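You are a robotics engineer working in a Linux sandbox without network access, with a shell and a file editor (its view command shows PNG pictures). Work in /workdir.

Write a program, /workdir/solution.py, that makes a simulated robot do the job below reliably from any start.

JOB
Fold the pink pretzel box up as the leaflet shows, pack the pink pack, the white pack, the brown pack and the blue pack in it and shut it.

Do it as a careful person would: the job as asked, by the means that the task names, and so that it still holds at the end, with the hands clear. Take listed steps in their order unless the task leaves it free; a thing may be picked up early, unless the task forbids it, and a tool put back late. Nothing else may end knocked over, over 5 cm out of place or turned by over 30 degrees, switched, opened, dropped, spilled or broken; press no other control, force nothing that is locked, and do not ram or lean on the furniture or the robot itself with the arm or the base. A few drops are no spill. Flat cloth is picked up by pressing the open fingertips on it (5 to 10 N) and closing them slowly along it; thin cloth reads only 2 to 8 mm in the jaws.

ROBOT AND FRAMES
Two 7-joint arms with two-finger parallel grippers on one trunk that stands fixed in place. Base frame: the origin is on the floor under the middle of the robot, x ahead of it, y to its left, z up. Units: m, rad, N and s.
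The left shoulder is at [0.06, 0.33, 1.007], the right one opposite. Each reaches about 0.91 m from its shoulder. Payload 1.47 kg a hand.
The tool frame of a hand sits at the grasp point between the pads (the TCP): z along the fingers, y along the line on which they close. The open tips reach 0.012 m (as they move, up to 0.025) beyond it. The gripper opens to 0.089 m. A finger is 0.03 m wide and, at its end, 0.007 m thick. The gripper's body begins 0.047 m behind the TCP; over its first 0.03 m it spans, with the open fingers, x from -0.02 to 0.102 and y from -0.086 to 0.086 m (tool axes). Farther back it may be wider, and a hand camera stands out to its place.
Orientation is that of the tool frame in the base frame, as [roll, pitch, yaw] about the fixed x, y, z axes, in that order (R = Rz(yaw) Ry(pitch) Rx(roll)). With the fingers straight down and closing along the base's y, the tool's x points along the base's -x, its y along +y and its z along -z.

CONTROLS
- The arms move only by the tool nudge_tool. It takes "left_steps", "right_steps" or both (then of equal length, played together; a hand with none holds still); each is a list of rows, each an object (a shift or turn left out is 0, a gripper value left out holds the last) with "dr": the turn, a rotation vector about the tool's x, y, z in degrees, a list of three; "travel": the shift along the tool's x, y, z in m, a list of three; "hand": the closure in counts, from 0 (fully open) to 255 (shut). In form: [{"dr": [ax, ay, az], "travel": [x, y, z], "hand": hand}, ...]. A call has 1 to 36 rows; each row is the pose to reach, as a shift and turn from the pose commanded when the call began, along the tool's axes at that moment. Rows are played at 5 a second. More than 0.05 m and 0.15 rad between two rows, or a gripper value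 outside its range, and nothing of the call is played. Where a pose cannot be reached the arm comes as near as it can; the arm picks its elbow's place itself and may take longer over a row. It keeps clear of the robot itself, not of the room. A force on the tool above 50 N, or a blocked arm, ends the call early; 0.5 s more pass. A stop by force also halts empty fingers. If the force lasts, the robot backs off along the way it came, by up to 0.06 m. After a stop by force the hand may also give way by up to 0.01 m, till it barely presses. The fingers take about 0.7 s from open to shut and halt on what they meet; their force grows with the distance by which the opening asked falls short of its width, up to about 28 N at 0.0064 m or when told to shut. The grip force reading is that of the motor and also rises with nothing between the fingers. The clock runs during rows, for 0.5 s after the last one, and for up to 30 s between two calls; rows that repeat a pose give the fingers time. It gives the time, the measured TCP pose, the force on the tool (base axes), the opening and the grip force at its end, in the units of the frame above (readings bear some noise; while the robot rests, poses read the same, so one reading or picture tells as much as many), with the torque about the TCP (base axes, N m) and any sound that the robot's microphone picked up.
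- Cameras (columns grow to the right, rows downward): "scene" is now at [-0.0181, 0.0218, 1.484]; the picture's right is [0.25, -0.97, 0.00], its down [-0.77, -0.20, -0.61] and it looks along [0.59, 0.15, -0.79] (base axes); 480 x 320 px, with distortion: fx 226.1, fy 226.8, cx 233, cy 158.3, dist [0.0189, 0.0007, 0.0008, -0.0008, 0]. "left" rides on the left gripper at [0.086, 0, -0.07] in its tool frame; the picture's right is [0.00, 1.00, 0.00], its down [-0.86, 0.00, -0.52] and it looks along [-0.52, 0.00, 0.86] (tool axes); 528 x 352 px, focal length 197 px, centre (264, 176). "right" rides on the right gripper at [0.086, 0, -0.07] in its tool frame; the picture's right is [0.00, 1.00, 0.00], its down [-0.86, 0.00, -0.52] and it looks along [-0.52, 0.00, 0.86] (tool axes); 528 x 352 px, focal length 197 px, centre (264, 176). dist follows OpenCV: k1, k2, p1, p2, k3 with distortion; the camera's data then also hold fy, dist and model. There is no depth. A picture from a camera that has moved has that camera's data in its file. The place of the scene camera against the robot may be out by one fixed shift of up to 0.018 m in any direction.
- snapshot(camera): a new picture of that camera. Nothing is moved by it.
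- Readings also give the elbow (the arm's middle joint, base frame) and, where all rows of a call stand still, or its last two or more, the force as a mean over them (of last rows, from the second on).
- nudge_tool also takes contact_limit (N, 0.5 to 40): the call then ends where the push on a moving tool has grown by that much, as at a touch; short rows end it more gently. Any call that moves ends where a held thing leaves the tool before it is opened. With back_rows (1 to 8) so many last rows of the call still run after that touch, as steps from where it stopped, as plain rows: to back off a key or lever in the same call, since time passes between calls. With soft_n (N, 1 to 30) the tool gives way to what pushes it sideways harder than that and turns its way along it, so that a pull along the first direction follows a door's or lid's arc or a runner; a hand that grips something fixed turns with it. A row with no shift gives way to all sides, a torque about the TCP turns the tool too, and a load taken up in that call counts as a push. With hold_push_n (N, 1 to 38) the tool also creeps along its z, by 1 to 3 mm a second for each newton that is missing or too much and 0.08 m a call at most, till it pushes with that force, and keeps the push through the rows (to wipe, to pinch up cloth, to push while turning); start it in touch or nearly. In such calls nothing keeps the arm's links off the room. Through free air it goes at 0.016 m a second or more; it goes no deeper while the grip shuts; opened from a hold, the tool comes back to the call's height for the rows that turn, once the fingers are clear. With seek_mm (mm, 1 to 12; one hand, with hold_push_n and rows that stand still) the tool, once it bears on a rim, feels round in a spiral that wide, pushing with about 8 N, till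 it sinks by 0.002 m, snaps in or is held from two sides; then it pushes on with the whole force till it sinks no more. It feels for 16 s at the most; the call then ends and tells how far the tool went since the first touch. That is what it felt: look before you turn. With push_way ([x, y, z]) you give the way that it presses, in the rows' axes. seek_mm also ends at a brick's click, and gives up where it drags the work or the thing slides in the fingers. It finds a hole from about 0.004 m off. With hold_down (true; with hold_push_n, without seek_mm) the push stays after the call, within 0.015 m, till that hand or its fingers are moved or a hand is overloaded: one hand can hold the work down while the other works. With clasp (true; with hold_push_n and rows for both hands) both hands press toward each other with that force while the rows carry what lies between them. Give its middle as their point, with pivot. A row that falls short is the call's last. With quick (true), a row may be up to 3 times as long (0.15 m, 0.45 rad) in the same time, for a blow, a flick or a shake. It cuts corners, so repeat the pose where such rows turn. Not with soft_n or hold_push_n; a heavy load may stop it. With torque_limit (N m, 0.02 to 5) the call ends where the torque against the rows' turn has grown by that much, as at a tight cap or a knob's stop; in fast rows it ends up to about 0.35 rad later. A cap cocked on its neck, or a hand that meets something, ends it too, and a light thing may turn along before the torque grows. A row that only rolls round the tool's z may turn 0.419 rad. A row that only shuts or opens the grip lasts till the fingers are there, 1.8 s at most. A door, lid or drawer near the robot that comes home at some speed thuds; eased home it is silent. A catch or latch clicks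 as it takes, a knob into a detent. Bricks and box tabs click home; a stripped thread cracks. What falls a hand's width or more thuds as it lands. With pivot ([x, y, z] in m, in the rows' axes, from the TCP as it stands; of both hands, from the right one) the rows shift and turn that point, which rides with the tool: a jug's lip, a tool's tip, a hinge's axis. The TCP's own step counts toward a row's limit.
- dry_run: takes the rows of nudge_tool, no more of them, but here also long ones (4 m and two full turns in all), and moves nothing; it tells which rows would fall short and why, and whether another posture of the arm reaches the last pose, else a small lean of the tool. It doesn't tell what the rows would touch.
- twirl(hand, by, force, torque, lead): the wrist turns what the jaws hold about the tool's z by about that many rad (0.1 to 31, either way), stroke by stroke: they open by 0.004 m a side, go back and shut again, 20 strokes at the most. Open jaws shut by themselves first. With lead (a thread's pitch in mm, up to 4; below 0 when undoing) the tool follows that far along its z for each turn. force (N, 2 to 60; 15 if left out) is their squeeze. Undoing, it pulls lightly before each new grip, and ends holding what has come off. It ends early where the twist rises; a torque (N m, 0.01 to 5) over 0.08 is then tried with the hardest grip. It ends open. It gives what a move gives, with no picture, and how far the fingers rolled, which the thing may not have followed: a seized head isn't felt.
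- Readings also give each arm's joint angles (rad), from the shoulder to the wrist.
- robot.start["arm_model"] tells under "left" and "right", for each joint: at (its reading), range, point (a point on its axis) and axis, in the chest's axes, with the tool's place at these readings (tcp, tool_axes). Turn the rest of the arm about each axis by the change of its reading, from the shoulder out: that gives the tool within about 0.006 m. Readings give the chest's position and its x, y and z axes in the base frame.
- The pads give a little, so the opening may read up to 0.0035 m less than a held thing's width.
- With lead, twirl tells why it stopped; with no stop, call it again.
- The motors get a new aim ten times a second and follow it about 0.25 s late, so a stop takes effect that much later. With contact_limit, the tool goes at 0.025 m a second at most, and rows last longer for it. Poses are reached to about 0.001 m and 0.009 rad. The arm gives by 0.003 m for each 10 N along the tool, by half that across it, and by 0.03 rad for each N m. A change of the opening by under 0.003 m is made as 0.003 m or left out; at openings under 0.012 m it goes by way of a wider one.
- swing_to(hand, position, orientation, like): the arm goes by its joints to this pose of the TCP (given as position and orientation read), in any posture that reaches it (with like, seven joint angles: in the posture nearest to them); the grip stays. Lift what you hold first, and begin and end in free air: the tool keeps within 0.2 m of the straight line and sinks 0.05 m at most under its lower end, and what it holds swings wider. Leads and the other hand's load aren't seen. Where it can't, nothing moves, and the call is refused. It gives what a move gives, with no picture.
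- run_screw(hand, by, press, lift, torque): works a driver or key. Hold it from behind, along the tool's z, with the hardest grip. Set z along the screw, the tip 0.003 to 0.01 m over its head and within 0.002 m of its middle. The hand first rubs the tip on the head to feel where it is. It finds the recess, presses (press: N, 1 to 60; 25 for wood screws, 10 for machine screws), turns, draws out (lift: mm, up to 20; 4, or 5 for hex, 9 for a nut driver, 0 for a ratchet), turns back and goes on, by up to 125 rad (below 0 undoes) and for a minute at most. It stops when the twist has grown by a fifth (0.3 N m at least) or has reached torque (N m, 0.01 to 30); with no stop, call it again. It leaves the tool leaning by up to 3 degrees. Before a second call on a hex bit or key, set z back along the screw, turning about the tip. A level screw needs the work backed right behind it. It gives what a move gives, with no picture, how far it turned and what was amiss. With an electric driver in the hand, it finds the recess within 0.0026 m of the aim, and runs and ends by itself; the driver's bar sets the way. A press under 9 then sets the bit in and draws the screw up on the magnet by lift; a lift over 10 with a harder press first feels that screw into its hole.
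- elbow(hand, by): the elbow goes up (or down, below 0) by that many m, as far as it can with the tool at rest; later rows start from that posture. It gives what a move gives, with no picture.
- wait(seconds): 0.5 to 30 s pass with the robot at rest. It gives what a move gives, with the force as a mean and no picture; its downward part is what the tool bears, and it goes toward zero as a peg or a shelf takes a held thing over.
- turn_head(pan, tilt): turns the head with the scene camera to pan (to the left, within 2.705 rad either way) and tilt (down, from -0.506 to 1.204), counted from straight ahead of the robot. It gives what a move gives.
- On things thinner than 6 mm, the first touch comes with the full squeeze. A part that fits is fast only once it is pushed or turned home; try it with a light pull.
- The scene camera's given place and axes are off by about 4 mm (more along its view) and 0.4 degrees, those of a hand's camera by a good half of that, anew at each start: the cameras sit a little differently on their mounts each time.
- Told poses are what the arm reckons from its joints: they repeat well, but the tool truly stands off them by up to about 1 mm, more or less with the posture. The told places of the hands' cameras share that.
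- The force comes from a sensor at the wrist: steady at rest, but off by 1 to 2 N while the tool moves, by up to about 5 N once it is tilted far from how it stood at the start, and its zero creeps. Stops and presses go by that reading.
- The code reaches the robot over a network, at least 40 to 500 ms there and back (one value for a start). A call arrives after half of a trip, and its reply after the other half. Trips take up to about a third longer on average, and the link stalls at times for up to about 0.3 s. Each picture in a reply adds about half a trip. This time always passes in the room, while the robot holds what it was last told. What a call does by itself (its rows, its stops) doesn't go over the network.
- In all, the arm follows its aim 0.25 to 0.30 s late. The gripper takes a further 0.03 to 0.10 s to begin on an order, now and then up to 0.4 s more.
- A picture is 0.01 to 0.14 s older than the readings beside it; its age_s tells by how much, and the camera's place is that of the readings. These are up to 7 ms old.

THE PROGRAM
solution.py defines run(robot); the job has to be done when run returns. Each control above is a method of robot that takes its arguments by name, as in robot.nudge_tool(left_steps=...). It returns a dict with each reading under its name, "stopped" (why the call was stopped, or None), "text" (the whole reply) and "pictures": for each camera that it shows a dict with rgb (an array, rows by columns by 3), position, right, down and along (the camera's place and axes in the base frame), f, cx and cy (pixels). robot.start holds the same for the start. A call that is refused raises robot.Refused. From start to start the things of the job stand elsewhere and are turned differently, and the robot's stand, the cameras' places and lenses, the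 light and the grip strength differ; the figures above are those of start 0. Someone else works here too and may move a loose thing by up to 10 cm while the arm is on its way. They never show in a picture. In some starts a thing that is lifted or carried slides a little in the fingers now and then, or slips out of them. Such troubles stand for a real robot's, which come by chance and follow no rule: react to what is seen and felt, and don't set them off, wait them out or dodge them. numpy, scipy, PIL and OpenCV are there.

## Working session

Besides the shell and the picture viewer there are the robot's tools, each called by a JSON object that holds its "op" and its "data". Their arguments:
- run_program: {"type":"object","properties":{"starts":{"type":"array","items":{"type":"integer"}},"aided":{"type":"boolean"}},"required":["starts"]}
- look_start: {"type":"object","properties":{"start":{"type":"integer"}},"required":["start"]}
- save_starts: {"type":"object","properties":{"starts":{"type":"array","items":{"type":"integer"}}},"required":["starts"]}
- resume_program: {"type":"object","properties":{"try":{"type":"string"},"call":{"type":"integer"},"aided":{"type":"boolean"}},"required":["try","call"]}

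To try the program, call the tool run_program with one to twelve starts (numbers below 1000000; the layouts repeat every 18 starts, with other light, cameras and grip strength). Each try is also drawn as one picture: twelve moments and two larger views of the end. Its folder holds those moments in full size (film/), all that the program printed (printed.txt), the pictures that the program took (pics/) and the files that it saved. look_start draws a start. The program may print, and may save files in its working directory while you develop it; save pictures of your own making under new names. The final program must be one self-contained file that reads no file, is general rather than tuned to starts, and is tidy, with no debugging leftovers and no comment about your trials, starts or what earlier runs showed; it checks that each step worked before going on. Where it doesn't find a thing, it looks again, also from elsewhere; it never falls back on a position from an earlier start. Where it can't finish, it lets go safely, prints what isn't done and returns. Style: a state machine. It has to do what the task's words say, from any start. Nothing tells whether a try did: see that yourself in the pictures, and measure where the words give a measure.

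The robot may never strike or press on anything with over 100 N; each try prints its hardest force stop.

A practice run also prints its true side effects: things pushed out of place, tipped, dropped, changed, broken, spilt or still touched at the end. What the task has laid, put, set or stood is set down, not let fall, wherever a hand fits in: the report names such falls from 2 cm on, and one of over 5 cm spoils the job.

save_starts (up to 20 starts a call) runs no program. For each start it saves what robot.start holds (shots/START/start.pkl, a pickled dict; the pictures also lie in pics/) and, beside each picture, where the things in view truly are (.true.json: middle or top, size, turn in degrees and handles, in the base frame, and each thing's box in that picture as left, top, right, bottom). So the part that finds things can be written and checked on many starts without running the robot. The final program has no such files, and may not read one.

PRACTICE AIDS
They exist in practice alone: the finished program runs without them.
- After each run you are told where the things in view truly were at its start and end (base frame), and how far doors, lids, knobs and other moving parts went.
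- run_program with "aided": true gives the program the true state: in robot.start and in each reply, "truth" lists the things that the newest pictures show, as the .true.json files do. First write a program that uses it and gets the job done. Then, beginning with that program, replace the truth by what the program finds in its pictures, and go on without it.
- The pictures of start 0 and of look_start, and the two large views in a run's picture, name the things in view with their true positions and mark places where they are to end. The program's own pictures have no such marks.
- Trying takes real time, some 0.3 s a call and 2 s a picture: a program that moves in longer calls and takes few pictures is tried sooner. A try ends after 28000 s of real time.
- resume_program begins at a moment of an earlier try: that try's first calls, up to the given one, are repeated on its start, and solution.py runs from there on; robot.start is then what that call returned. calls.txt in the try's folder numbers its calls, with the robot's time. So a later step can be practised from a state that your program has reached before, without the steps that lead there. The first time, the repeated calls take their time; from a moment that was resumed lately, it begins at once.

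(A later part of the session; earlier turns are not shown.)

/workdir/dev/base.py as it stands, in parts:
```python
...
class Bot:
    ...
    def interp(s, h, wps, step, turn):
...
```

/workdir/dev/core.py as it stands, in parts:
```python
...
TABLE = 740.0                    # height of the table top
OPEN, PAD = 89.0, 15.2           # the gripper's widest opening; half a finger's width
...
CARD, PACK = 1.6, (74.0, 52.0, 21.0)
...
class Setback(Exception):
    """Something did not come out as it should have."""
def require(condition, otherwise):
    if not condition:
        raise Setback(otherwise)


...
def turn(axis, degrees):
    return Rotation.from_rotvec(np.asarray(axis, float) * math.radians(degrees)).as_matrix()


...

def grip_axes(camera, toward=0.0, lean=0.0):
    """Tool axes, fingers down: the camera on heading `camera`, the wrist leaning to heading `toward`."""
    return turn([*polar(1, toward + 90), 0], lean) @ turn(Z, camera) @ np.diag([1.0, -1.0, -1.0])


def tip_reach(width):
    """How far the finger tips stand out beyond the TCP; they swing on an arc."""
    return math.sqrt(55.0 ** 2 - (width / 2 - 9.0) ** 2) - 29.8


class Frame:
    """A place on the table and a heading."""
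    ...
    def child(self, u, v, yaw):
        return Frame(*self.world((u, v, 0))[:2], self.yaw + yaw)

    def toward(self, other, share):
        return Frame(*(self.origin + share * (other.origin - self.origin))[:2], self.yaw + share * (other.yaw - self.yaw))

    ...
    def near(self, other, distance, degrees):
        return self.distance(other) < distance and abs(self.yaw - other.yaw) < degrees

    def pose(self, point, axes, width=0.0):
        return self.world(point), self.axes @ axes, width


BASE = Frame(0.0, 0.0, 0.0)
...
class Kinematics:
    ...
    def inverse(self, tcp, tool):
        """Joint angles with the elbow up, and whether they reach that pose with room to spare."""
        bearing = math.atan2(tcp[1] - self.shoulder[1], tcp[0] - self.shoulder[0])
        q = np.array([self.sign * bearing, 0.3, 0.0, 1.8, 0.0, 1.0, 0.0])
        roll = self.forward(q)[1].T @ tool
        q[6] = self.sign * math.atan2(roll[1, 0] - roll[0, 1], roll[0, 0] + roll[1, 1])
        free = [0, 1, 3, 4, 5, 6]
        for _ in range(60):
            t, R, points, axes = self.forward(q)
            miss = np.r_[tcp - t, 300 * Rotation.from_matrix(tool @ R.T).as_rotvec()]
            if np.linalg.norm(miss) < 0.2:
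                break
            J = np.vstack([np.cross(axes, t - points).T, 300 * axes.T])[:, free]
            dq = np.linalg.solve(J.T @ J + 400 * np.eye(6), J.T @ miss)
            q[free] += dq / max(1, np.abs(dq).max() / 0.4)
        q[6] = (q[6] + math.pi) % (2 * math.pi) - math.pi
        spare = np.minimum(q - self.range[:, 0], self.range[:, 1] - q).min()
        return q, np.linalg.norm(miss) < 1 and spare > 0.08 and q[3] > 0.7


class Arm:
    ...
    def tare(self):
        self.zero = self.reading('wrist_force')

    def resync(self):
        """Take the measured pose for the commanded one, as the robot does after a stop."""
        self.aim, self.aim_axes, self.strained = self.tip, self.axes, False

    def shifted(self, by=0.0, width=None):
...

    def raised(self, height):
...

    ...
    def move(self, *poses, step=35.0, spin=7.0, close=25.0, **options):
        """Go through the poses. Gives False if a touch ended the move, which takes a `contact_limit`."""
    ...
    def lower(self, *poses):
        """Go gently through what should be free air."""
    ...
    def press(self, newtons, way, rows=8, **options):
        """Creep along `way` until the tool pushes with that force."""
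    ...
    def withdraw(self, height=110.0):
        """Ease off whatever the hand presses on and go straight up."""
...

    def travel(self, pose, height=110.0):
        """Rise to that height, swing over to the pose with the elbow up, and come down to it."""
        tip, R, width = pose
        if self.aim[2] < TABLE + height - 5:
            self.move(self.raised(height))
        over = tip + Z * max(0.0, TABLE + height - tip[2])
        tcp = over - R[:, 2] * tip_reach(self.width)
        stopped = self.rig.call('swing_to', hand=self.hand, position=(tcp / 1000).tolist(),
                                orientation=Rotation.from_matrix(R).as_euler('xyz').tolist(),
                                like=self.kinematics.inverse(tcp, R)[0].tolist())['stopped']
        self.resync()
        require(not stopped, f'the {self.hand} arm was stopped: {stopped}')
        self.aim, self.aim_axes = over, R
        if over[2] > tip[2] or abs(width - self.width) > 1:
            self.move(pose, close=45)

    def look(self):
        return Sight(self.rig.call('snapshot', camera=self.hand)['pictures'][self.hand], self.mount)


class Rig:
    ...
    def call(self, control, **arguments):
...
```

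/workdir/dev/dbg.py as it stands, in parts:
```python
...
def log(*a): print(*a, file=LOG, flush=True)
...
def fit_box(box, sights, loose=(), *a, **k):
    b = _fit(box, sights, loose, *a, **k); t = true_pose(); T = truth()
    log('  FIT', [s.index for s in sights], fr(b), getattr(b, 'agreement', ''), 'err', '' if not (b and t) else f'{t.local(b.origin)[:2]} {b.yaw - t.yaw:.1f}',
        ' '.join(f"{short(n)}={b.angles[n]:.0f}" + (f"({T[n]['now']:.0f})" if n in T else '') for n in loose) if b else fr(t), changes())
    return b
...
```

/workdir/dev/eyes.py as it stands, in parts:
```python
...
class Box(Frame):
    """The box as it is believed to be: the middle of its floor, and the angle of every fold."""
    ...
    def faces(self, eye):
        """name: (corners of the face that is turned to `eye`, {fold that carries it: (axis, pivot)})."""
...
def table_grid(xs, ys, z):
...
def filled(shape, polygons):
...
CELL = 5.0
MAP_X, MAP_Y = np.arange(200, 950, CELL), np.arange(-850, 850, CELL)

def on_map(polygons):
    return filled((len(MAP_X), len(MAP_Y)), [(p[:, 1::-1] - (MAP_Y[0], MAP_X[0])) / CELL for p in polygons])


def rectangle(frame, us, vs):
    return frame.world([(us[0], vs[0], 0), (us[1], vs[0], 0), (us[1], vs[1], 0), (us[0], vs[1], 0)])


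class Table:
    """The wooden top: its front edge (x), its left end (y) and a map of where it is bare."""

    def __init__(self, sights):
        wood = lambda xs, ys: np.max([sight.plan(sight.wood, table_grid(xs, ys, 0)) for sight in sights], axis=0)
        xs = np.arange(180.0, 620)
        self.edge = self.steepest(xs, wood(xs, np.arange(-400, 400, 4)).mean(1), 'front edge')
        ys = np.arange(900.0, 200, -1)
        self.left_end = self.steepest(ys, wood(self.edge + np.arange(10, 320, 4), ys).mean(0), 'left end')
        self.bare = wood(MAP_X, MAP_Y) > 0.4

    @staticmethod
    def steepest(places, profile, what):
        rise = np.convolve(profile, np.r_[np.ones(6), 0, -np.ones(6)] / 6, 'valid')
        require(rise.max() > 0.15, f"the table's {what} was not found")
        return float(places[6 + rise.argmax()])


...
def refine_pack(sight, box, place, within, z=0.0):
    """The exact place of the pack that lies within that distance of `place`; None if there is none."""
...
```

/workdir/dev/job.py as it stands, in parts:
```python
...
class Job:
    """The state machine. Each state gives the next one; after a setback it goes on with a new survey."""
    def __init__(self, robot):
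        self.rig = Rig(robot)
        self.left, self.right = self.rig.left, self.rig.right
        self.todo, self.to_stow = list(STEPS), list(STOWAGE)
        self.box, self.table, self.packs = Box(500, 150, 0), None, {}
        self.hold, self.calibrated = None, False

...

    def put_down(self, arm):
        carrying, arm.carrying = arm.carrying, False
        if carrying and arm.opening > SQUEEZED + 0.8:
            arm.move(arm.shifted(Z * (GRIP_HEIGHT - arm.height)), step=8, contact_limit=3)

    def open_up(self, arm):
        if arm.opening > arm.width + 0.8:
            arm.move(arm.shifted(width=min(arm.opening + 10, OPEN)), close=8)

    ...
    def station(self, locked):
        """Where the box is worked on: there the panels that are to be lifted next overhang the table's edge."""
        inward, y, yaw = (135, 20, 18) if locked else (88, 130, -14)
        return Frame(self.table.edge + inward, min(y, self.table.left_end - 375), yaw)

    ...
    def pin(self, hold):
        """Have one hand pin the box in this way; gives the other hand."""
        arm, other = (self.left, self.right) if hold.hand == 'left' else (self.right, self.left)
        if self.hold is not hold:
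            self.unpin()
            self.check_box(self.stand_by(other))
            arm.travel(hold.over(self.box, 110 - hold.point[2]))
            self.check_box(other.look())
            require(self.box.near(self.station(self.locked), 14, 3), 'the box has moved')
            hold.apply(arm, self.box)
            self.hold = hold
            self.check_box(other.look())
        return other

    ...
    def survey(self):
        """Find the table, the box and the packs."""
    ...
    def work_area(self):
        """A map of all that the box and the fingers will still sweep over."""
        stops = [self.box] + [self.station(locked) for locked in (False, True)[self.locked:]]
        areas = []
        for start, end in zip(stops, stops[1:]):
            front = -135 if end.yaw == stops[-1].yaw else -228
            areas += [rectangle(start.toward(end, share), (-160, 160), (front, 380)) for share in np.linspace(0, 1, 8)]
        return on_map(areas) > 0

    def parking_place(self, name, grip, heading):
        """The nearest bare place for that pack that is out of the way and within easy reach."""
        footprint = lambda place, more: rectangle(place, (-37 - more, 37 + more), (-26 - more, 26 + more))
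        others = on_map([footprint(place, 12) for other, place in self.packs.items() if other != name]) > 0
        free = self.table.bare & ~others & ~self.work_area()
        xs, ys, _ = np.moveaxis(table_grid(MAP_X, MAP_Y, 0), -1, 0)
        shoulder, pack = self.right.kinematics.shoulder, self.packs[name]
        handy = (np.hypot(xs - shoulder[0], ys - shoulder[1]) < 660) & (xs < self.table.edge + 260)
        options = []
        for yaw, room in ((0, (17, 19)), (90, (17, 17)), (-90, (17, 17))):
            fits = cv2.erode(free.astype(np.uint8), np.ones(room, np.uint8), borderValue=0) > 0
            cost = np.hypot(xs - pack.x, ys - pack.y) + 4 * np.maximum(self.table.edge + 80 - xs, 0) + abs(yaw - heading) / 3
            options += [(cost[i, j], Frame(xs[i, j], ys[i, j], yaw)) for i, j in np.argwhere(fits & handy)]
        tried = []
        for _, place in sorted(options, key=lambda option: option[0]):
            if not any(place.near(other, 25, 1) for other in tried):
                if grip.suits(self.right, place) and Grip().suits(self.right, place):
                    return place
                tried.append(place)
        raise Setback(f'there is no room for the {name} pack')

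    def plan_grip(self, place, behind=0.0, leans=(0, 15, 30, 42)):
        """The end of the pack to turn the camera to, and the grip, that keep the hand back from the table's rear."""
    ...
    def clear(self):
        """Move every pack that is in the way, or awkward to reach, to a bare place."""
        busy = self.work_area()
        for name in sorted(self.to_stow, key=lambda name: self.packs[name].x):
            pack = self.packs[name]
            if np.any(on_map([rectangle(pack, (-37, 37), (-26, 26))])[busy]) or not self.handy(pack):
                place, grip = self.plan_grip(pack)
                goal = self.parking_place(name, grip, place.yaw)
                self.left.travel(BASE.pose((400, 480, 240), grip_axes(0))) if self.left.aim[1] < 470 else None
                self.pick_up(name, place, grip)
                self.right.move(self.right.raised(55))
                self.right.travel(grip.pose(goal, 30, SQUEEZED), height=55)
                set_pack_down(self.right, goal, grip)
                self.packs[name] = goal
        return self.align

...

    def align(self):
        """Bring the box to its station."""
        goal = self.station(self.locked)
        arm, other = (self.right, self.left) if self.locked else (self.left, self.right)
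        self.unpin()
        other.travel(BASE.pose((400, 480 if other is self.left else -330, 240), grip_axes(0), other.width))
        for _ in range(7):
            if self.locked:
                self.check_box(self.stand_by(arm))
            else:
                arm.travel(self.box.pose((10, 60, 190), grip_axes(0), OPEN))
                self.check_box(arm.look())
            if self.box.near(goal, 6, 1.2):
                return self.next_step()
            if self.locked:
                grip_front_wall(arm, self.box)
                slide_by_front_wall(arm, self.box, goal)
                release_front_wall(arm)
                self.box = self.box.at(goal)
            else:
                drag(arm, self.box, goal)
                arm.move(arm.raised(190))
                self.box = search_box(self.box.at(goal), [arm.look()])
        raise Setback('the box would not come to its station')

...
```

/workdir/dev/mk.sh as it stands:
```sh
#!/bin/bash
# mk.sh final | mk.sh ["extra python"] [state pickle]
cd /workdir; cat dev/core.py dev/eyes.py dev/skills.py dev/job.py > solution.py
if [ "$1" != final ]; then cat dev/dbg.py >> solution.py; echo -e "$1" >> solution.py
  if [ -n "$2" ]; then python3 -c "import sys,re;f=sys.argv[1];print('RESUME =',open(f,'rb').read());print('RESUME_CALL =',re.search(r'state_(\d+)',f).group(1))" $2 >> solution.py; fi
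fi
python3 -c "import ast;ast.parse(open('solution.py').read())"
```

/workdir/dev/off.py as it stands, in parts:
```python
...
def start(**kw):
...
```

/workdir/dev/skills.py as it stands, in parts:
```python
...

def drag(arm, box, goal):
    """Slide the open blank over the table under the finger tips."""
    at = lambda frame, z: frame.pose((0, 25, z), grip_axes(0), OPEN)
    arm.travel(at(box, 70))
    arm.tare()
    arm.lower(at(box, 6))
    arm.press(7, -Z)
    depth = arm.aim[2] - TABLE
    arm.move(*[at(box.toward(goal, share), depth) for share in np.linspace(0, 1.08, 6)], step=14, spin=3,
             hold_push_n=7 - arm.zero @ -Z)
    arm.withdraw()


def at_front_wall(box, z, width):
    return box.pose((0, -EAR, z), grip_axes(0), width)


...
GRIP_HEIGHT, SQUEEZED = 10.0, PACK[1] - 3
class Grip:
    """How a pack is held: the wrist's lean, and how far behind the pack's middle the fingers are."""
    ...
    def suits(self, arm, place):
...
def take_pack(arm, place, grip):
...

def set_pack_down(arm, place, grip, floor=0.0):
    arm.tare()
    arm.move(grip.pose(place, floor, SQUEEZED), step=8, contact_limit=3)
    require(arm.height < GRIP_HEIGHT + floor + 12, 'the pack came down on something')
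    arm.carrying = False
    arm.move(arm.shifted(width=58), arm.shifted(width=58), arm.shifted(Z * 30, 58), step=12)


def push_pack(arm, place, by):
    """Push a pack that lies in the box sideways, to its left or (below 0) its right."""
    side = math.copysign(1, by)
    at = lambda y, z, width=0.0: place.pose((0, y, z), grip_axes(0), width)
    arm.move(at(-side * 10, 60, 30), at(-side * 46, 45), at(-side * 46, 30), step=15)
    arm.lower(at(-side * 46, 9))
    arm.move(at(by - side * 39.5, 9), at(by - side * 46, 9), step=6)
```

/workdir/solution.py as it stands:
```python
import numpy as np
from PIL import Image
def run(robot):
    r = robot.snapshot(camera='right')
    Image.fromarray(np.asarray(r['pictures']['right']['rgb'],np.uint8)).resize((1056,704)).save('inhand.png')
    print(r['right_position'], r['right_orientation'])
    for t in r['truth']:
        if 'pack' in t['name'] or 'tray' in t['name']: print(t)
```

```bash
cd /workdir; cat dev/vt.py dev/off.py dev/maps.py; cat > /tmp/p.py <<'E'
import pickle,sys,types
src=''.join(open(f'/workdir/dev/{n}.py').read() for n in ('core','eyes','skills','job'))
exec(src)
s=pickle.load(open('/workdir/runs/045_start6/state_94_clear.pkl','rb'))
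st=pickle.load(open('/workdir/shots/6/start.pkl','rb'))
robot=types.SimpleNamespace(start=st)
j=Job(robot); j.box=Box(*s['box']); j.table=Table.__new__(Table); vars(j.table).update(s['table']); j.packs={n:Frame(*p) for n,p in s['packs'].items()}
place,grip=j.plan_grip(j.packs['blue']); goal=j.parking_place('blue',grip,place.yaw)
print(vars(grip),goal.x,goal.y,goal.yaw)
tip,R,w=grip.pose(goal,30,49); print(j.right.kinematics.inverse(tip-R[:,2]*17,R)); print(j.right.kinematics.range)
tip,R,w=grip.pose(place,45,49); print(j.right.kinematics.inverse(tip-R[:,2]*17,R))
E
python3 /tmp/p.py
```

```text
import pickle,time,json
exec(open('/workdir/dev/core.py').read()); exec(open('/workdir/dev/eyes.py').read())
np.set_printoptions(precision=2,suppress=True,linewidth=150)
def true_box(T):
    P='pink pretzel box'; A=[(0,0)]; B=[T[P]['centre'][:2]]
    for n,uv in (('lid',(0,224.6)),('lid flap',(0,330.5)),('back wall',(0,114.1)),('front wall',(0,-114.1)),('wall top',(0,-143.5)),('left side',(-110.5,0)),('right side',(110.5,0))):
        if P+' '+n in T and abs(T[P+' '+n]['centre'][2]-.741)<.0015: A.append(uv); B.append(T[P+' '+n]['centre'][:2])
    A=np.array(A,float)@(1,1j); B=np.array(B)*1000@(1,1j)
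    r=np.vdot(A-A.mean(),B-B.mean()); r=r/abs(r) if len(A)>1 else np.exp(1j*math.radians(T[P]['yaw'])); c=B.mean()-r*A.mean()
    return Box(c.real,c.imag,math.degrees(np.angle(r)))
def draw(s,pic,box,scale=2):
    im=cv2.resize(np.asarray(pic['rgb'],np.uint8)[...,::-1],None,fx=scale,fy=scale,interpolation=cv2.INTER_CUBIC)
    for c,_ in box.faces(s.eye).values():
        cv2.polylines(im,[np.round(np.clip((s.project(c)+.5)*scale-.5,-4000,4000)*16).astype(np.int32)],True,(0,255,0),1,cv2.LINE_AA,4)
    return im
import sys,pickle,copy; sys.path.insert(0,'/workdir/dev')
import sim as S, mujoco
for f in ('core','skills'): exec(compile(open(f'/workdir/dev/{f}.py').read(),f,'exec'))
np.set_printoptions(suppress=True,precision=1)
def short(n): return ''.join(w[0] for w in n.split())
def start(**kw):
    global s,rig,L,R_
    s=S.Sim(**kw); rig=Rig(s); return s,rig,rig.left,rig.right
def boxf(): b=s.reply()['box']; return Frame(b[0]*1000,b[1]*1000,b[2])
def rep(tag=''):
    b=s.reply()['box']; print(f'{tag} t{s.d.time:.0f} box {b[0]*1000:.1f} {b[1]*1000:.1f} {b[2]:.1f}',' '.join(f'{short(k)}={v:.0f}' for k,v in s.angles().items() if abs(v)>1),'|',' '.join(f"{'/'.join(short(x) if x[0] not in 'LR' else x for x in k.split('/'))}:{v}" for k,v in s.seen.items()), 'LOCK'*s.locked); s.seen={}
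import pickle,numpy as np,cv2
def proj(pic,P):
    P=P-pic['position']; d=P@pic['along']; x=P@pic['right']/d; y=P@pic['down']/d
    if 'dist' in pic:
        k1,k2,p1,p2,k3=pic['dist']; r2=x*x+y*y; g=1+k1*r2+k2*r2*r2+k3*r2**3
        x,y=x*g+2*p1*x*y+p2*(r2+2*x*x),y*g+p1*(r2+2*y*y)+2*p2*x*y
    return x*pic['f']+pic['cx']-.5,y*pic.get('fy',pic['f'])+pic['cy']-.5
if __name__=='__main__':
  tiles=[]
  for s in range(18):
    d=pickle.load(open(f'shots/{s}/start.pkl','rb')); pic=d['pictures']['scene']
    res=0.003
    xs=np.arange(1.1,0.2,-res); ys=np.arange(0.85,-0.6,-res)
    Yg,Xg=np.meshgrid(ys,xs)
    a,b=proj(pic,np.stack([Xg,Yg,0*Xg+0.74],-1))
    im=cv2.remap(pic['rgb'][...,::-1].copy(),a.astype('f4'),b.astype('f4'),cv2.INTER_CUBIC)
    for x in np.arange(0.3,1.1,0.1):
        for y in np.arange(-0.5,0.85,0.1): cv2.circle(im,(int((0.85-y)/res),int((1.1-x)/res)),1 if abs(y)>.01 and abs(x-.5)>.01 else 2,(0,255,255),-1)
    cv2.putText(im,str(s),(5,20),0,.7,(0,255,0),2)
    tiles.append(im)
  tiles+= [0*tiles[0]]*2
  cv2.imwrite('tmp/a.png',np.vstack([np.hstack(tiles[i:i+4]) for i in range(0,20,4)]))
{'lean': 42, 'behind': 0.0} 355.0 -340.0 90
(array([-0.4837161 ,  0.0640101 ,  0.        ,  2.61428904,  0.77037551,
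        1.01730485, -2.65791366]), np.True_)
[[-3.05433  3.05433]
 [-2.02458  2.05949]
 [-3.05433  3.05433]
 [-0.05236  3.15905]
 [-3.05433  3.05433]
 [-1.65806  3.10669]
 [-3.05433  3.05433]]
(array([ 0.42677049,  0.59937289,  0.        ,  1.83955128, -1.65296257,
        0.16846592,  1.84328778]), np.True_)
```

```bash
cd /workdir; python3 - <<'E'
import re
def sub(f,a,b):
    s=open(f).read(); assert s.count(a)==1,(f,a,s.count(a)); open(f,'w').write(s.replace(a,b))
c='dev/core.py'; k='dev/skills.py'; j='dev/job.py'
sub(c,'''def grip_axes(''','''def wrapped(degrees):
    return (degrees + 180) % 360 - 180


def heading(vector):
    return math.degrees(math.atan2(vector[1], vector[0]))


def grip_axes(''')
s=open(c).read()
a=s.index('    def travel('); b=s.index('    def look(')
s=s[:a]+'''    def glide(self, pose):
        """Go to the pose in a straight line, turning the way round that keeps the wrist off its stop."""
        (p0, R0, _), (p1, R1, width) = self.shifted(), pose
        bearings = [heading(p - self.kinematics.shoulder) for p in (p0, p1)]
        swing = np.diff([bearing + wrapped(heading(R[:, 0]) - bearing) for bearing, R in zip(bearings, (R0, R1))])[0]
        tilt = Rotation.from_matrix((turn(Z, swing) @ R0).T @ R1).as_rotvec(degrees=True)
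        shares = np.linspace(0, 1, 2 + int(abs(swing) / 45))[1:]
        self.move(*[(p0 + (p1 - p0) * k, turn(Z, swing * k) @ R0 @ turn(tilt, k), width) for k in shares], spin=8)

    def travel(self, pose, height=110.0):
        """Rise to that height, swing over to the pose with the elbow up, and come down to it."""
        tip, R, width = pose
        if self.aim[2] < TABLE + height - 5:
            self.move(self.raised(height))
        over = tip + Z * max(0.0, TABLE + height - tip[2])
        tcp = over - R[:, 2] * tip_reach(self.width)
        try:
            stopped = self.rig.call('swing_to', hand=self.hand, position=(tcp / 1000).tolist(),
                                    orientation=Rotation.from_matrix(R).as_euler('xyz').tolist(),
                                    like=self.kinematics.inverse(tcp, R)[0].tolist())['stopped']
        except Setback:
            self.glide((over, R, self.width))
        else:
            self.resync()
            require(not stopped, f'the {self.hand} arm was stopped: {stopped}')
            self.aim, self.aim_axes = over, R
        if over[2] > tip[2] or abs(width - self.width) > 1:
            self.move(pose, close=45)

'''+s[b:]
open(c,'w').write(s)
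sub(c,"bearing = math.atan2(tcp[1] - self.shoulder[1], tcp[0] - self.shoulder[0])","bearing = math.radians(heading(tcp - self.shoulder))")
s=open(k).read()
a=s.index('def drag('); b=s.index('def at_front_wall(')
s=s[:a]+'''def drag(arm, box, goal):
    """Slide the open blank over the table under the finger tips, which go a little further since they slip."""
    at = lambda frame, z: frame.pose((0, 0, z), grip_axes(0), OPEN)
    slip = np.interp(goal.yaw - box.yaw, (-16, -1.5, 1.5, 16), (-12, -3, 3, 12))
    start, end = box.child(0, 25, 0), goal.child(0, 25, slip)
    arm.travel(at(start, 22))
    arm.tare()
    arm.lower(at(start, 6))
    arm.press(7, -Z)
    depth = arm.aim[2] - TABLE
    arm.move(*[at(start.toward(end, share), depth) for share in np.linspace(0, 1.1, 6)], step=14, spin=3,
             hold_push_n=7 - arm.zero @ -Z)
    arm.withdraw(190)


'''+s[b:]
open(k,'w').write(s)
E
cat > /tmp/p.py <<'E'
import pickle,sys,types
src=''.join(open(f'/workdir/dev/{n}.py').read() for n in ('core','eyes','skills','job'))
exec(src)
st=pickle.load(open('/workdir/shots/6/start.pkl','rb'))
j=Job(types.SimpleNamespace(start=st))
np.set_printoptions(precision=2,suppress=True)
for x,y in ((600,-30),(650,-30),(700,-30),(750,-30),(800,-30)):
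  for h in (-60,0,30,90):
    row=[]
    for lean in (0,12,24,30,36,42):
        g=Grip(lean); tip,R,w=g.pose(Frame(x,y,h),0,49); q,ok=j.right.kinematics.inverse(tip-R[:,2]*17,R)
        row.append(f"{'Y' if g.suits(j.right,Frame(x,y,h)) else '-'}({q[4]:5.2f},{q[5]:5.2f})")
    print(x,y,h,*row)
E
python3 /tmp/p.py
```

```text
600 -30 -60 Y(-0.00, 0.83) Y(-0.28, 0.86) Y(-0.51, 0.97) Y(-0.61, 1.03) Y(-0.70, 1.11) Y(-0.78, 1.19)
600 -30 0 Y(-0.00, 0.83) Y(-0.21, 0.52) Y(-0.72, 0.31) Y(-1.11, 0.27) Y(-1.47, 0.29) Y(-1.76, 0.36)
600 -30 30 Y(-0.00, 0.83) Y( 0.01, 0.46) Y( 0.05, 0.09) -(-0.30,-0.09) Y(-0.07,-0.28) Y(-0.05,-0.46)
600 -30 90 Y(-0.00, 0.83) Y( 0.30, 0.69) Y( 0.66, 0.65) Y( 0.84, 0.67) Y( 1.00, 0.72) Y( 1.13, 0.78)
650 -30 -60 Y(-0.00, 0.95) Y(-0.26, 0.97) Y(-0.49, 1.05) Y(-0.59, 1.10) Y(-0.68, 1.17) Y(-0.77, 1.24)
650 -30 0 Y(-0.00, 0.95) Y(-0.17, 0.61) Y(-0.58, 0.35) Y(-0.93, 0.29) Y(-1.31, 0.28) Y(-1.65, 0.32)
650 -30 30 Y(-0.00, 0.95) Y( 0.02, 0.56) Y( 0.10, 0.19) Y( 0.38, 0.02) Y(-0.45,-0.18) -(-0.19,-0.37)
650 -30 90 Y(-0.00, 0.95) Y( 0.27, 0.81) Y( 0.59, 0.75) Y( 0.75, 0.76) Y( 0.90, 0.79) Y( 1.04, 0.84)
700 -30 -60 Y(-0.00, 1.14) Y(-0.23, 1.13) Y(-0.45, 1.18) Y(-0.56, 1.23) Y(-0.65, 1.29) -(-0.74, 1.36)
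700 -30 0 Y(-0.00, 1.14) Y(-0.14, 0.73) Y(-0.46, 0.42) Y(-0.75, 0.32) Y(-1.13, 0.28) Y(-1.49, 0.29)
700 -30 30 Y(-0.00, 1.14) Y( 0.03, 0.69) Y( 0.12, 0.30) Y( 0.29, 0.12) Y( 0.92,-0.00) Y(-0.47,-0.26)
700 -30 90 Y(-0.00, 1.14) Y( 0.24, 0.96) Y( 0.52, 0.88) Y( 0.67, 0.88) Y( 0.81, 0.89) Y( 0.94, 0.93)
750 -30 -60 -(-0.00, 1.40) -(-0.21, 1.40) -(-0.42, 1.41) -(-0.52, 1.42) -(-0.62, 1.43) -(-0.72, 1.48)
750 -30 0 -(-0.00, 1.40) Y(-0.11, 0.91) Y(-0.35, 0.53) Y(-0.58, 0.39) Y(-0.90, 0.31) Y(-1.28, 0.28)
750 -30 30 -(-0.00, 1.40) Y( 0.03, 0.86) Y( 0.12, 0.43) Y( 0.23, 0.24) Y( 0.56, 0.08) -(-0.92,-0.18)
750 -30 90 -(-0.00, 1.40) -( 0.21, 1.26) -( 0.45, 1.10) Y( 0.58, 1.06) Y( 0.72, 1.05) Y( 0.84, 1.06)
800 -30 -60 -(-0.00, 1.37) -(-0.20, 1.35) -(-0.41, 1.35) -(-0.51, 1.36) -(-0.61, 1.37) -(-0.71, 1.39)
800 -30 0 -(-0.00, 1.37) -(-0.09, 1.18) Y(-0.26, 0.70) Y(-0.42, 0.52) Y(-0.67, 0.38) Y(-1.01, 0.31)
800 -30 30 -(-0.00, 1.37) -( 0.03, 1.19) Y( 0.11, 0.61) Y( 0.19, 0.40) Y( 0.37, 0.21) Y( 0.79, 0.09)
800 -30 90 -(-0.00, 1.37) -( 0.19, 1.30) -( 0.41, 1.25) -( 0.52, 1.23) -( 0.63, 1.22) -( 0.74, 1.27)
```

```bash
cd /workdir; cat > dev/ed.py <<'E'
c='dev/core.py'; k='dev/skills.py'; j='dev/job.py'; e='dev/eyes.py'; d='dev/dbg.py'
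def sub(f,a,b):
    s=open(f).read(); assert s.count(a)==1,(f,a,s.count(a)); open(f,'w').write(s.replace(a,b))
def between(f,a,b,new):
    s=open(f).read(); assert s.count(a)==1,(f,a,s.count(a)); i=s.index(a); m=s.index(b,i+1) if b else len(s); open(f,'w').write(s[:i]+new+s[m:])
E
python3 - <<'E'
exec(open('dev/ed.py').read())
between(j,'    def parking_place(','    def align(','''    def parking_place(self, name, pack, grip):
        """The nearest roomy place for that pack from which an upright hand can take it."""
        xs, ys, _ = np.moveaxis(table_grid(MAP_X, MAP_Y, 0), -1, 0)
        others = [footprint(place, 12) for other, place in self.packs.items() if other != name]
        taken = ~self.table.bare | on_map(others + [corners for corners, _ in self.box.faces(Z).values()])
        shoulder, busy = self.right.kinematics.shoulder, self.work_area()
        handy = (np.hypot(xs - shoulder[0], ys - shoulder[1]) < 660) & (xs < self.table.edge + 250)
        options = []
        for yaw in (pack.yaw,) if grip.lean else (0, 90, -90):
            in_the_way = share_under(busy, yaw, 43, 48) > 0.001
            fits = handy & (share_under(taken, yaw, 44, 48) < 0.001) & ~(in_the_way & (grip.lean == 0))
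            cost = (np.hypot(xs - pack.x, ys - pack.y) + abs(wrapped(yaw - pack.yaw)) / 3 + 150 * in_the_way
                    + 900 * share_under(taken & (xs > self.table.edge + 10), yaw, 70, 85)
                    + 3 * np.maximum(self.table.edge + 75 - xs, 0))
            options += [(cost[i, j], Frame(xs[i, j], ys[i, j], yaw)) for i, j in np.argwhere(fits)]
        tried = []
        for _, place in sorted(options, key=lambda option: option[0]):
            if not any(place.near(other, 25, 1) for other in tried):
                if grip.suits(self.right, place) and Grip().suits(self.right, place):
                    return place
                tried.append(place)
        raise Setback(f'there is no room for the {name} pack')

    def plan_grip(self, pack, behind=0.0):
        """The end of the pack to turn the camera to, and the grip, that keep the hand back from the table's rear."""
        outward = heading(pack.origin - self.right.kinematics.shoulder)
        body = np.array([(x, y, -70) for x, y in ((102, -35), (102, 35), (0, -86), (0, 86))])
        options = []
        for lean in (0, 10, 20, 28, 36):
            for end in (0, 180):
                grip, turned = Grip(lean, behind), Frame(pack.x, pack.y, wrapped(pack.yaw + end))
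                askew = abs(wrapped(turned.yaw - outward))
                tip, R, _ = grip.pose(turned, 0, SQUEEZED)
                rear = ((tip + body @ R.T) @ (1, 0, -0.45)).max() + 0.45 * TABLE - self.table.edge
                if askew < (100 if lean else 160) and grip.suits(self.right, turned):
                    options.append((max(rear, 360) + 0.4 * lean + 0.02 * askew, turned, grip))
        require(options, 'a pack is out of reach')
        return min(options, key=lambda option: option[0])[1:]

    def make_way(self, arm):
        """Take a hand out of the other one's way."""
        place = BASE.pose((self.table.edge + 60, 470 if arm is self.left else -330, 220), grip_axes(0), arm.width)
        if np.linalg.norm(arm.aim - place[0]) > 20:
            arm.travel(place)

    def pick_up(self, name, place, grip):
        """Close in on a pack, looking again on the way, and grip it."""
        self.make_way(self.left)
        self.right.travel(grip.pose(place, 100, 64))
        for within in (30, 8, 8):
            seen = refine_pack(self.right.look(), self.box, place, within)
            require(seen, f'the {name} pack is not where it was')
            arrived, place = self.right.height < 60 and seen.near(place, 3, 5), seen
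            if arrived:
                break
            self.right.move(grip.pose(place, 40, 64))
        self.packs[name] = place
        take_pack(self.right, place, grip)
        self.came_from = place, grip

    def clear(self):
        """Move a pack that is in the way, or awkward to reach, to a bare place."""
        busy = self.work_area()
        for name in sorted(self.to_stow, key=lambda name: self.packs[name].x):
            place, grip = self.plan_grip(self.packs[name])
            if grip.lean or np.any(busy & on_map([footprint(place, 0)])):
                goal = self.parking_place(name, place, grip)
                self.pick_up(name, place, grip)
                carry_pack(self.right, goal, grip, 38)
                set_pack_down(self.right, goal, grip)
                self.table.bare |= on_map([footprint(self.packs[name], 8)])
                self.packs[name] = goal
                return self.clear
        return self.align

''')
sub(j,"return on_map(areas) > 0","return on_map(areas)")
sub(j,"other.travel(BASE.pose((400, 480 if other is self.left else -330, 240), grip_axes(0), other.width))","self.make_way(other)")
sub(j,"""                drag(arm, self.box, goal)
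                arm.move(arm.raised(190))
""","""                drag(arm, self.box, goal)
""")
sub(j,"self.box.near(goal, 6, 1.2)","self.box.near(goal, 5, 2.2)")
sub(j,"(88, 130, -14)","(88, 130, -16)")
sub(j,"self.box.near(self.station(self.locked), 14, 3)","self.box.near(self.station(self.locked), 14, 4)")
sub(j,"""        self.left.travel(BASE.pose((400, 480, 240), grip_axes(0))) if self.left.aim[1] < 470 else None
        place, grip = self.plan_grip(self.packs[name], behind, leans=(0,))
        self.pick_up(name, place, grip)
        arm.travel(grip.pose(self.box.child(*spot), 75, SQUEEZED), height=85)
""","""        place, grip = self.plan_grip(self.packs[name], behind)
        require(not grip.lean, f'the {name} pack is awkward to reach')
        self.pick_up(name, place, grip)
        carry_pack(arm, self.box.child(*spot), grip, 72)
""")
between(j,"    def put_down(","    def open_up(",'''    def put_down(self, arm):
        """Take a pack that is still in the fingers back to where it came from."""
        if arm.carrying and arm.opening > SQUEEZED + 0.8:
            carry_pack(arm, *self.came_from, 72)
            set_pack_down(arm, *self.came_from)

''')
sub(j,"""    def open_up(self, arm):
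""","""    def open_up(self, arm):
        arm.carrying = False
""")
sub(j,"self.hold, self.calibrated = None, False","self.hold, self.came_from, self.calibrated = None, None, False")
between(e,"def on_map(","def rectangle(",'''def on_map(polygons):
    return filled((len(MAP_X), len(MAP_Y)), [(p[:, 1::-1] - (MAP_Y[0], MAP_X[0])) / CELL for p in polygons]) > 0


def share_under(marked, yaw, half_length, half_width):
    """For every place on the map, the share of marked cells under a rectangle that lies there."""
    outline = rectangle(Frame(0, 0, yaw), (-half_length, half_length), (-half_width, half_width))
    kernel = filled((49, 49), [outline[:, 1::-1] / CELL + 24])
    return cv2.filter2D(marked.astype(np.float32), -1, kernel / kernel.sum())


''')
sub(e,"class Table:",'''def footprint(pack, margin):
    return rectangle(pack, *[(-size / 2 - margin, size / 2 + margin) for size in PACK[:2]])


class Table:''')
between(k,"def set_pack_down(","def push_pack(",'''def carry_pack(arm, place, grip, lift):
    arm.move(arm.raised(GRIP_HEIGHT + lift), step=20)
    arm.glide(grip.pose(place, lift, SQUEEZED))


def set_pack_down(arm, place, grip, floor=0.0):
    arm.tare()
    arm.move(grip.pose(place, floor + 2, SQUEEZED), step=8, contact_limit=5)
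    require(arm.height < GRIP_HEIGHT + floor + 14, 'the pack came down on something')
    arm.carrying = False
    arm.move(arm.shifted(width=58), arm.shifted(width=58), arm.shifted(Z * 30, 58), step=12)


''')
E
cat > /tmp/p.py <<'E'
exec(open('/workdir/dev/vt.py').read())
import types
for n in ('skills','job'): exec(open(f'/workdir/dev/{n}.py').read())
tiles=[]
for S in (5,10,17,12,8,6):
    D=pickle.load(open(f'/workdir/runs/044_start{S}/survey.pkl','rb'))
    if S==5: print(type(D), D.keys() if isinstance(D,dict) else len(D), [type(v) for v in D.values()][:3]); print(D['packs'].keys() if isinstance(D['packs'],dict) else len(D['packs']))
E
python3 /tmp/p.py
```

```text
<class 'dict'> dict_keys(['scene', 'packs', 'pink', 'R0', 'R90', 'R270', 'L0', 'L90', 'L270']) [<class 'dict'>, <class 'dict'>, <class 'dict'>]
dict_keys(['position', 'right', 'down', 'along', 'f', 'cx', 'cy', 'age_s', 'rgb', 'truth'])
```

```bash
cd /workdir; sed -i "s/getattr(b, 'agreement', '')/[int(n) for n in getattr(b, 'agreement', ())]/" dev/dbg.py; cat > dev/lg.sh <<'E'
#!/bin/bash
# lg.sh RUN [from-call [to-call]] : summary, or every line between two calls
f=/workdir/runs/$1/log.txt
if [ -z "$2" ]; then grep -E "^(STATE|SETBACK|END|[A-Za-z]*Error)|None" $f | awk '/^STATE/{printf "%s%s ", $2, $3; next}{print "\n" $0}' | cut -c1-900; echo
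else awk -v a=$2 -v b=${3:-99999} '{if(match($0,/#[0-9]+/))n=substr($0,RSTART+1,RLENGTH-1)+0} n>=a&&n<=b' $f | grep -vE "travel<|withdraw<" | sed -E 's/ +/ /g; s/\[ /[/g; s/stopped in row/STOP/; s/the force on the tool changed.*//' | cut -c1-200; fi
E
chmod +x dev/lg.sh; dev/mk.sh "MAX_FAILS=2"
```

```text
(no output)
```

{"op": "run_program", "data": {"starts": [6,10,7], "aided": true}}

```text
start 6: the program ran to its end; ended at 344 s after 250 calls; force stops 0; side effects: none; picture: runs/047_start6/film.png
truly, at the start (base frame, m): pink pretzel box middle [0.459, 0.251, 0.741], turned 15.0 degrees; pink pack middle [0.372, 0.011, 0.75], turned -150.0 degrees; pink pretzel box inside top [0.459, 0.252, 0.742], turned 15.0 degrees; white pack middle [0.387, -0.109, 0.75], turned -71.0 degrees; brown pack middle [0.482, -0.025, 0.75], turned -97.0 degrees; blue pack middle [0.652, -0.03, 0.75], turned 96.0 degrees; pink pretzel box back wall middle [0.43, 0.362, 0.741], turned to -0.0 degrees (shut 90.0, open 0.0); pink pretzel box right side middle [0.566, 0.279, 0.741], turned to -0.0 degrees (shut 90.0, open 0.0); pink pretzel box left side middle [0.352, 0.223, 0.741], turned to -0.0 degrees (shut 90.0, open 0.0); pink pretzel box right back ear middle [0.537, 0.389, 0.741], turned to 0.0 degrees (shut 90.0, open 0.0); pink pretzel box left back ear middle [0.324, 0.333, 0.741], turned to 0.0 degrees (shut 90.0, open 0.0); pink pretzel box front wall middle [0.488, 0.141, 0.741], turned to -0.0 degrees (shut 90.0, open 0.0); pink pretzel box wall top middle [0.496, 0.112, 0.741], turned to -0.0 degrees (shut 90.0, open 0.0); pink pretzel box right front ear middle [0.595, 0.169, 0.741], turned to -0.0 degrees (shut 90.0, open 0.0);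 pink pretzel box left front ear middle [0.381, 0.113, 0.741], turned to -0.0 degrees (shut 90.0, open 0.0); pink pretzel box lid middle [0.402, 0.469, 0.741], turned to 0.0 degrees (shut 90.0, open 0.0)
truly, at the end (base frame, m): pink pretzel box middle [0.399, 0.13, 0.741], turned -10.0 degrees; pink pack middle [0.374, -0.475, 0.75], turned 179.0 degrees; pink pretzel box inside top [0.399, 0.131, 0.742], turned -10.0 degrees; white pack middle [0.35, -0.215, 0.75], turned -90.0 degrees; brown pack middle [0.524, -0.475, 0.75], turned -180.0 degrees; blue pack middle [0.381, -0.61, 0.75], turned 90.0 degrees; pink pretzel box back wall middle [0.419, 0.243, 0.741], turned to -0.0 degrees (shut 90.0, open 0.0); pink pretzel box left side middle [0.29, 0.15, 0.741], turned to 0.0 degrees (shut 90.0, open 0.0); pink pretzel box right side middle [0.507, 0.11, 0.741], turned to 0.0 degrees (shut 90.0, open 0.0); pink pretzel box front wall middle [0.378, 0.018, 0.741], turned to 0.0 degrees (shut 90.0, open 0.0); pink pretzel box left back ear middle [0.311, 0.262, 0.741], turned to 0.0 degrees (shut 90.0, open 0.0); pink pretzel box right back ear middle [0.527, 0.222, 0.741], turned to 0.0 degrees (shut 90.0, open 0.0); pink pretzel box wall top middle [0.373, -0.011, 0.741], turned to -0.0 degrees (shut 90.0, open 0.0); pink pretzel box left front ear middle [0.27, 0.038, 0.741], turned to 0.0 degrees (shut 90.0, open 0.0); pink pretzel box right front ear middle [0.486, -0.002, 0.741], turned to 0.0 degrees (shut 90.0, open 0.0); pink pretzel box inner wall middle [0.368, -0.039, 0.741], turned to -0.0 degrees (shut 90.0, open 0.0)
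truly, parts that move: pink pretzel box back wall turns from 90 (shut) to 0 (open) degrees: -0 at the start, -0 to -0 on the way, -0 at the end; pink pretzel box right side turns from 90 (shut) to 0 (open) degrees: -0 at the start, -0 to -0 on the way, 0 at the end; pink pretzel box left side turns from 90 (shut) to 0 (open) degrees: -0 at the start, -0 to -0 on the way, 0 at the end; pink pretzel box right back ear turns from 90 (shut) to 0 (open) degrees: 0 at the start, 0 to 0 on the way, 0 at the end; pink pretzel box left back ear turns from 90 (shut) to 0 (open) degrees: 0 at the start, 0 to 0 on the way, 0 at the end; pink pretzel box front wall turns from 90 (shut) to 0 (open) degrees: -0 at the start, -0 to -0 on the way, 0 at the end; pink pretzel box wall top turns from 90 (shut) to 0 (open) degrees: -0 at the start, -0 to -0 on the way, -0 at the end; pink pretzel box right front ear turns from 90 (shut) to 0 (open) degrees: -0 at the start, -0 to -0 on the way, 0 at the end
SETBACK clear: the brown pack is not where it was
SETBACK align: the box would not come to its station
SETBACK  ~~~~~^^
  File "solution.py", line 971, in run
    state = state()
  File "solution.py", line 1414, in g
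    except Setback as e: log('SETBACK', name, e); print('SETBACK', end=' '); FAILS.append(1); assert len(FAILS) <= MAX_FAILS, 'too many'; raise
                                                                                                     ^^^^^^^^^^^^^^^^^^^^^^^
AssertionError: too many

start 10: the program ran to its end; ended at 574 s after 326 calls; force stops 0; side effects: wb box left back ear is still touched; wb box right back ear is still touched; picture: runs/047_start10/film.png
truly, at the start (base frame, m): pink pretzel box middle [0.629, 0.169, 0.741], turned -26.0 degrees; pink pack middle [0.518, -0.025, 0.752], turned 7.0 degrees; pink pretzel box inside top [0.629, 0.17, 0.742], turned -26.0 degrees; white pack middle [0.562, -0.132, 0.75], turned -93.0 degrees; brown pack middle [0.778, -0.045, 0.75], turned -6.0 degrees; blue pack middle [0.679, -0.076, 0.75], turned -123.0 degrees; pink pretzel box left side middle [0.529, 0.217, 0.741], turned to 0.0 degrees (shut 90.0, open 0.0); pink pretzel box left back ear middle [0.579, 0.319, 0.741], turned to 0.0 degrees (shut 90.0, open 0.0); pink pretzel box back wall middle [0.679, 0.271, 0.741], turned to -0.0 degrees (shut 90.0, open 0.0); pink pretzel box left front ear middle [0.479, 0.115, 0.741], turned to -0.0 degrees (shut 90.0, open 0.0); pink pretzel box front wall middle [0.578, 0.066, 0.741], turned to -0.0 degrees (shut 90.0, open 0.0); pink pretzel box right side middle [0.728, 0.12, 0.741], turned to -0.0 degrees (shut 90.0, open 0.0); pink pretzel box right back ear middle [0.777, 0.222, 0.741], turned to 0.0 degrees (shut 90.0, open 0.0); pink pretzel box left lid wing middle [0.637, 0.419, 0.741], turned to 0.0 degrees (shut 90.0, open 0.0); pink pretzel box lid middle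 [0.727, 0.371, 0.741], turned to 0.0 degrees (shut 90.0, open 0.0); pink pretzel box wall top middle [0.566, 0.04, 0.741], turned to -0.0 degrees (shut 90.0, open 0.0)
truly, at the end (base frame, m): pink pretzel box middle [0.535, 0.133, 0.741], turned -15.0 degrees; pink pack middle [0.495, -0.26, 0.75], turned -91.0 degrees; pink pretzel box inside top [0.535, 0.134, 0.742], turned -15.0 degrees; white pack middle [0.541, -0.494, 0.75], turned -89.0 degrees; brown pack middle [0.5, -0.379, 0.75], turned 1.0 degrees; blue pack middle [0.679, -0.481, 0.75], turned -178.0 degrees; pink pretzel box left back ear middle [0.506, 0.231, 0.767], turned to 85.7 degrees (shut 90.0, open 0.0); pink pretzel box back wall middle [0.565, 0.243, 0.741], turned to 0.0 degrees (shut 90.0, open 0.0); pink pretzel box right back ear middle [0.61, 0.204, 0.767], turned to 82.2 degrees (shut 90.0, open 0.0); pink pretzel box left side middle [0.455, 0.155, 0.768], turned to 91.5 degrees (shut 90.0, open 0.0); pink pretzel box right side middle [0.614, 0.111, 0.768], turned to 91.5 degrees (shut 90.0, open 0.0); pink pretzel box lid middle [0.594, 0.35, 0.741], turned to -0.0 degrees (shut 90.0, open 0.0); pink pretzel box left lid wing middle [0.497, 0.38, 0.741], turned to 0.0 degrees (shut 90.0, open 0.0); pink pretzel box left front ear middle [0.46, 0.063, 0.767], turned to 85.5 degrees (shut 90.0, open 0.0); pink pretzel box right lid wing middle [0.693, 0.326, 0.741], turned to 0.0 degrees (shut 90.0, open 0.0); pink pretzel box right front ear middle [0.563, 0.033, 0.767], turned to 82.5 degrees (shut 90.0, open 0.0)
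truly, parts that move: pink pretzel box left side turns from 90 (shut) to 0 (open) degrees: 0 at the start, 0 to 144.7 on the way, 91.5 at the end; pink pretzel box left back ear turns from 90 (shut) to 0 (open) degrees: 0 at the start, -12 to 166.6 on the way, 85.7 at the end; pink pretzel box back wall turns from 90 (shut) to 0 (open) degrees: -0 at the start, -0 to -0 on the way, 0 at the end; pink pretzel box left front ear turns from 90 (shut) to 0 (open) degrees: -0 at the start, -12 to 166 on the way, 85.5 at the end; pink pretzel box front wall turns from 90 (shut) to 0 (open) degrees: -0 at the start, -0 to -0 on the way, -0 at the end; pink pretzel box right side turns from 90 (shut) to 0 (open) degrees: -0 at the start, -0 to 142.3 on the way, 91.5 at the end; pink pretzel box right back ear turns from 90 (shut) to 0 (open) degrees: 0 at the start, -7.2 to 163.2 on the way, 82.2 at the end; pink pretzel box left lid wing turns from 90 (shut) to 0 (open) degrees: 0 at the start, 0 to 0 on the way, 0 at the end
SETBACK raise_front: the left hand did not come down on the card
SETBACK raise_front: the left hand did not come down on the card
SETBACK  ~~~~~^^
  File "solution.py", line 971, in run
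    state = state()
  File "solution.py", line 1414, in g
    except Setback as e: log('SETBACK', name, e); print('SETBACK', end=' '); FAILS.append(1); assert len(FAILS) <= MAX_FAILS, 'too many'; raise
                                                                                                     ^^^^^^^^^^^^^^^^^^^^^^^
AssertionError: too many

start 7: the program ran to its end; ended at 396 s after 285 calls; force stops 0; side effects: none; picture: runs/047_start7/film.png
truly, at the start (base frame, m): pink pretzel box middle [0.465, 0.055, 0.741], turned 6.0 degrees; pink pack middle [0.476, -0.217, 0.75], turned -96.0 degrees; pink pretzel box inside top [0.465, 0.056, 0.742], turned 6.0 degrees; white pack middle [0.384, -0.176, 0.75], turned 12.0 degrees; brown pack middle [0.593, -0.194, 0.75], turned 177.0 degrees; blue pack middle [0.692, -0.148, 0.75], turned -115.0 degrees; pink pretzel box left side middle [0.355, 0.044, 0.741], turned to -0.0 degrees (shut 90.0, open 0.0); pink pretzel box left front ear middle [0.366, -0.069, 0.741], turned to 0.0 degrees (shut 90.0, open 0.0); pink pretzel box left back ear middle [0.344, 0.157, 0.741], turned to 0.0 degrees (shut 90.0, open 0.0); pink pretzel box front wall middle [0.476, -0.059, 0.741], turned to -0.0 degrees (shut 90.0, open 0.0); pink pretzel box back wall middle [0.454, 0.168, 0.741], turned to -0.0 degrees (shut 90.0, open 0.0); pink pretzel box wall top middle [0.479, -0.088, 0.741], turned to -0.0 degrees (shut 90.0, open 0.0); pink pretzel box inner wall middle [0.481, -0.117, 0.741], turned to -0.0 degrees (shut 90.0, open 0.0); pink pretzel box right side middle [0.575, 0.065, 0.741], turned to 0.0 degrees (shut 90.0, open 0.0); pink pretzel box right front ear middle [0.586, -0.048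, 0.741], turned to -0.0 degrees (shut 90.0, open 0.0); pink pretzel box right back ear middle [0.564, 0.178, 0.741], turned to 0.0 degrees (shut 90.0, open 0.0)
truly, at the end (base frame, m): pink pretzel box middle [0.44, 0.085, 0.741], turned -4.0 degrees; pink pack middle [0.476, -0.217, 0.75], turned -96.0 degrees; pink pretzel box inside top [0.44, 0.086, 0.742], turned -4.0 degrees; white pack middle [0.394, -0.336, 0.75], turned -90.0 degrees; brown pack middle [0.594, -0.28, 0.75], turned -179.0 degrees; blue pack middle [0.692, -0.148, 0.75], turned -115.0 degrees; pink pretzel box back wall middle [0.449, 0.199, 0.741], turned to -0.0 degrees (shut 90.0, open 0.0); pink pretzel box right side middle [0.55, 0.076, 0.741], turned to 0.0 degrees (shut 90.0, open 0.0); pink pretzel box left side middle [0.33, 0.093, 0.741], turned to 0.0 degrees (shut 90.0, open 0.0); pink pretzel box front wall middle [0.431, -0.029, 0.741], turned to 0.0 degrees (shut 90.0, open 0.0); pink pretzel box right back ear middle [0.559, 0.189, 0.741], turned to 0.0 degrees (shut 90.0, open 0.0); pink pretzel box left back ear middle [0.339, 0.207, 0.741], turned to 0.0 degrees (shut 90.0, open 0.0); pink pretzel box wall top middle [0.429, -0.058, 0.741], turned to 0.0 degrees (shut 90.0, open 0.0); pink pretzel box right front ear middle [0.541, -0.037, 0.741], turned to 0.0 degrees (shut 90.0, open 0.0); pink pretzel box left front ear middle [0.321, -0.02, 0.741], turned to 0.0 degrees (shut 90.0, open 0.0); pink pretzel box inner wall middle [0.427, -0.087, 0.741], turned to -0.0 degrees (shut 90.0, open 0.0)
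truly, parts that move: pink pretzel box left side turns from 90 (shut) to 0 (open) degrees: -0 at the start, -0 to -0 on the way, 0 at the end; pink pretzel box left front ear turns from 90 (shut) to 0 (open) degrees: 0 at the start, 0 to 0 on the way, 0 at the end; pink pretzel box left back ear turns from 90 (shut) to 0 (open) degrees: 0 at the start, 0 to 0 on the way, 0 at the end; pink pretzel box front wall turns from 90 (shut) to 0 (open) degrees: -0 at the start, -0 to -0 on the way, 0 at the end; pink pretzel box back wall turns from 90 (shut) to 0 (open) degrees: -0 at the start, -0 to -0 on the way, -0 at the end; pink pretzel box wall top turns from 90 (shut) to 0 (open) degrees: -0 at the start, -0 to -0 on the way, 0 at the end; pink pretzel box inner wall turns from 90 (shut) to 0 (open) degrees: -0 at the start, -0 to -0 on the way, -0 at the end; pink pretzel box right side turns from 90 (shut) to 0 (open) degrees: 0 at the start, 0 to 0 on the way, 0 at the end
SETBACK align: the box would not come to its station
SETBACK align: the box would not come to its station
SETBACK  ~~~~~^^
  File "solution.py", line 971, in run
    state = state()
  File "solution.py", line 1414, in g
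    except Setback as e: log('SETBACK', name, e); print('SETBACK', end=' '); FAILS.append(1); assert len(FAILS) <= MAX_FAILS, 'too many'; raise
                                                                                                     ^^^^^^^^^^^^^^^^^^^^^^^
AssertionError: too many
```

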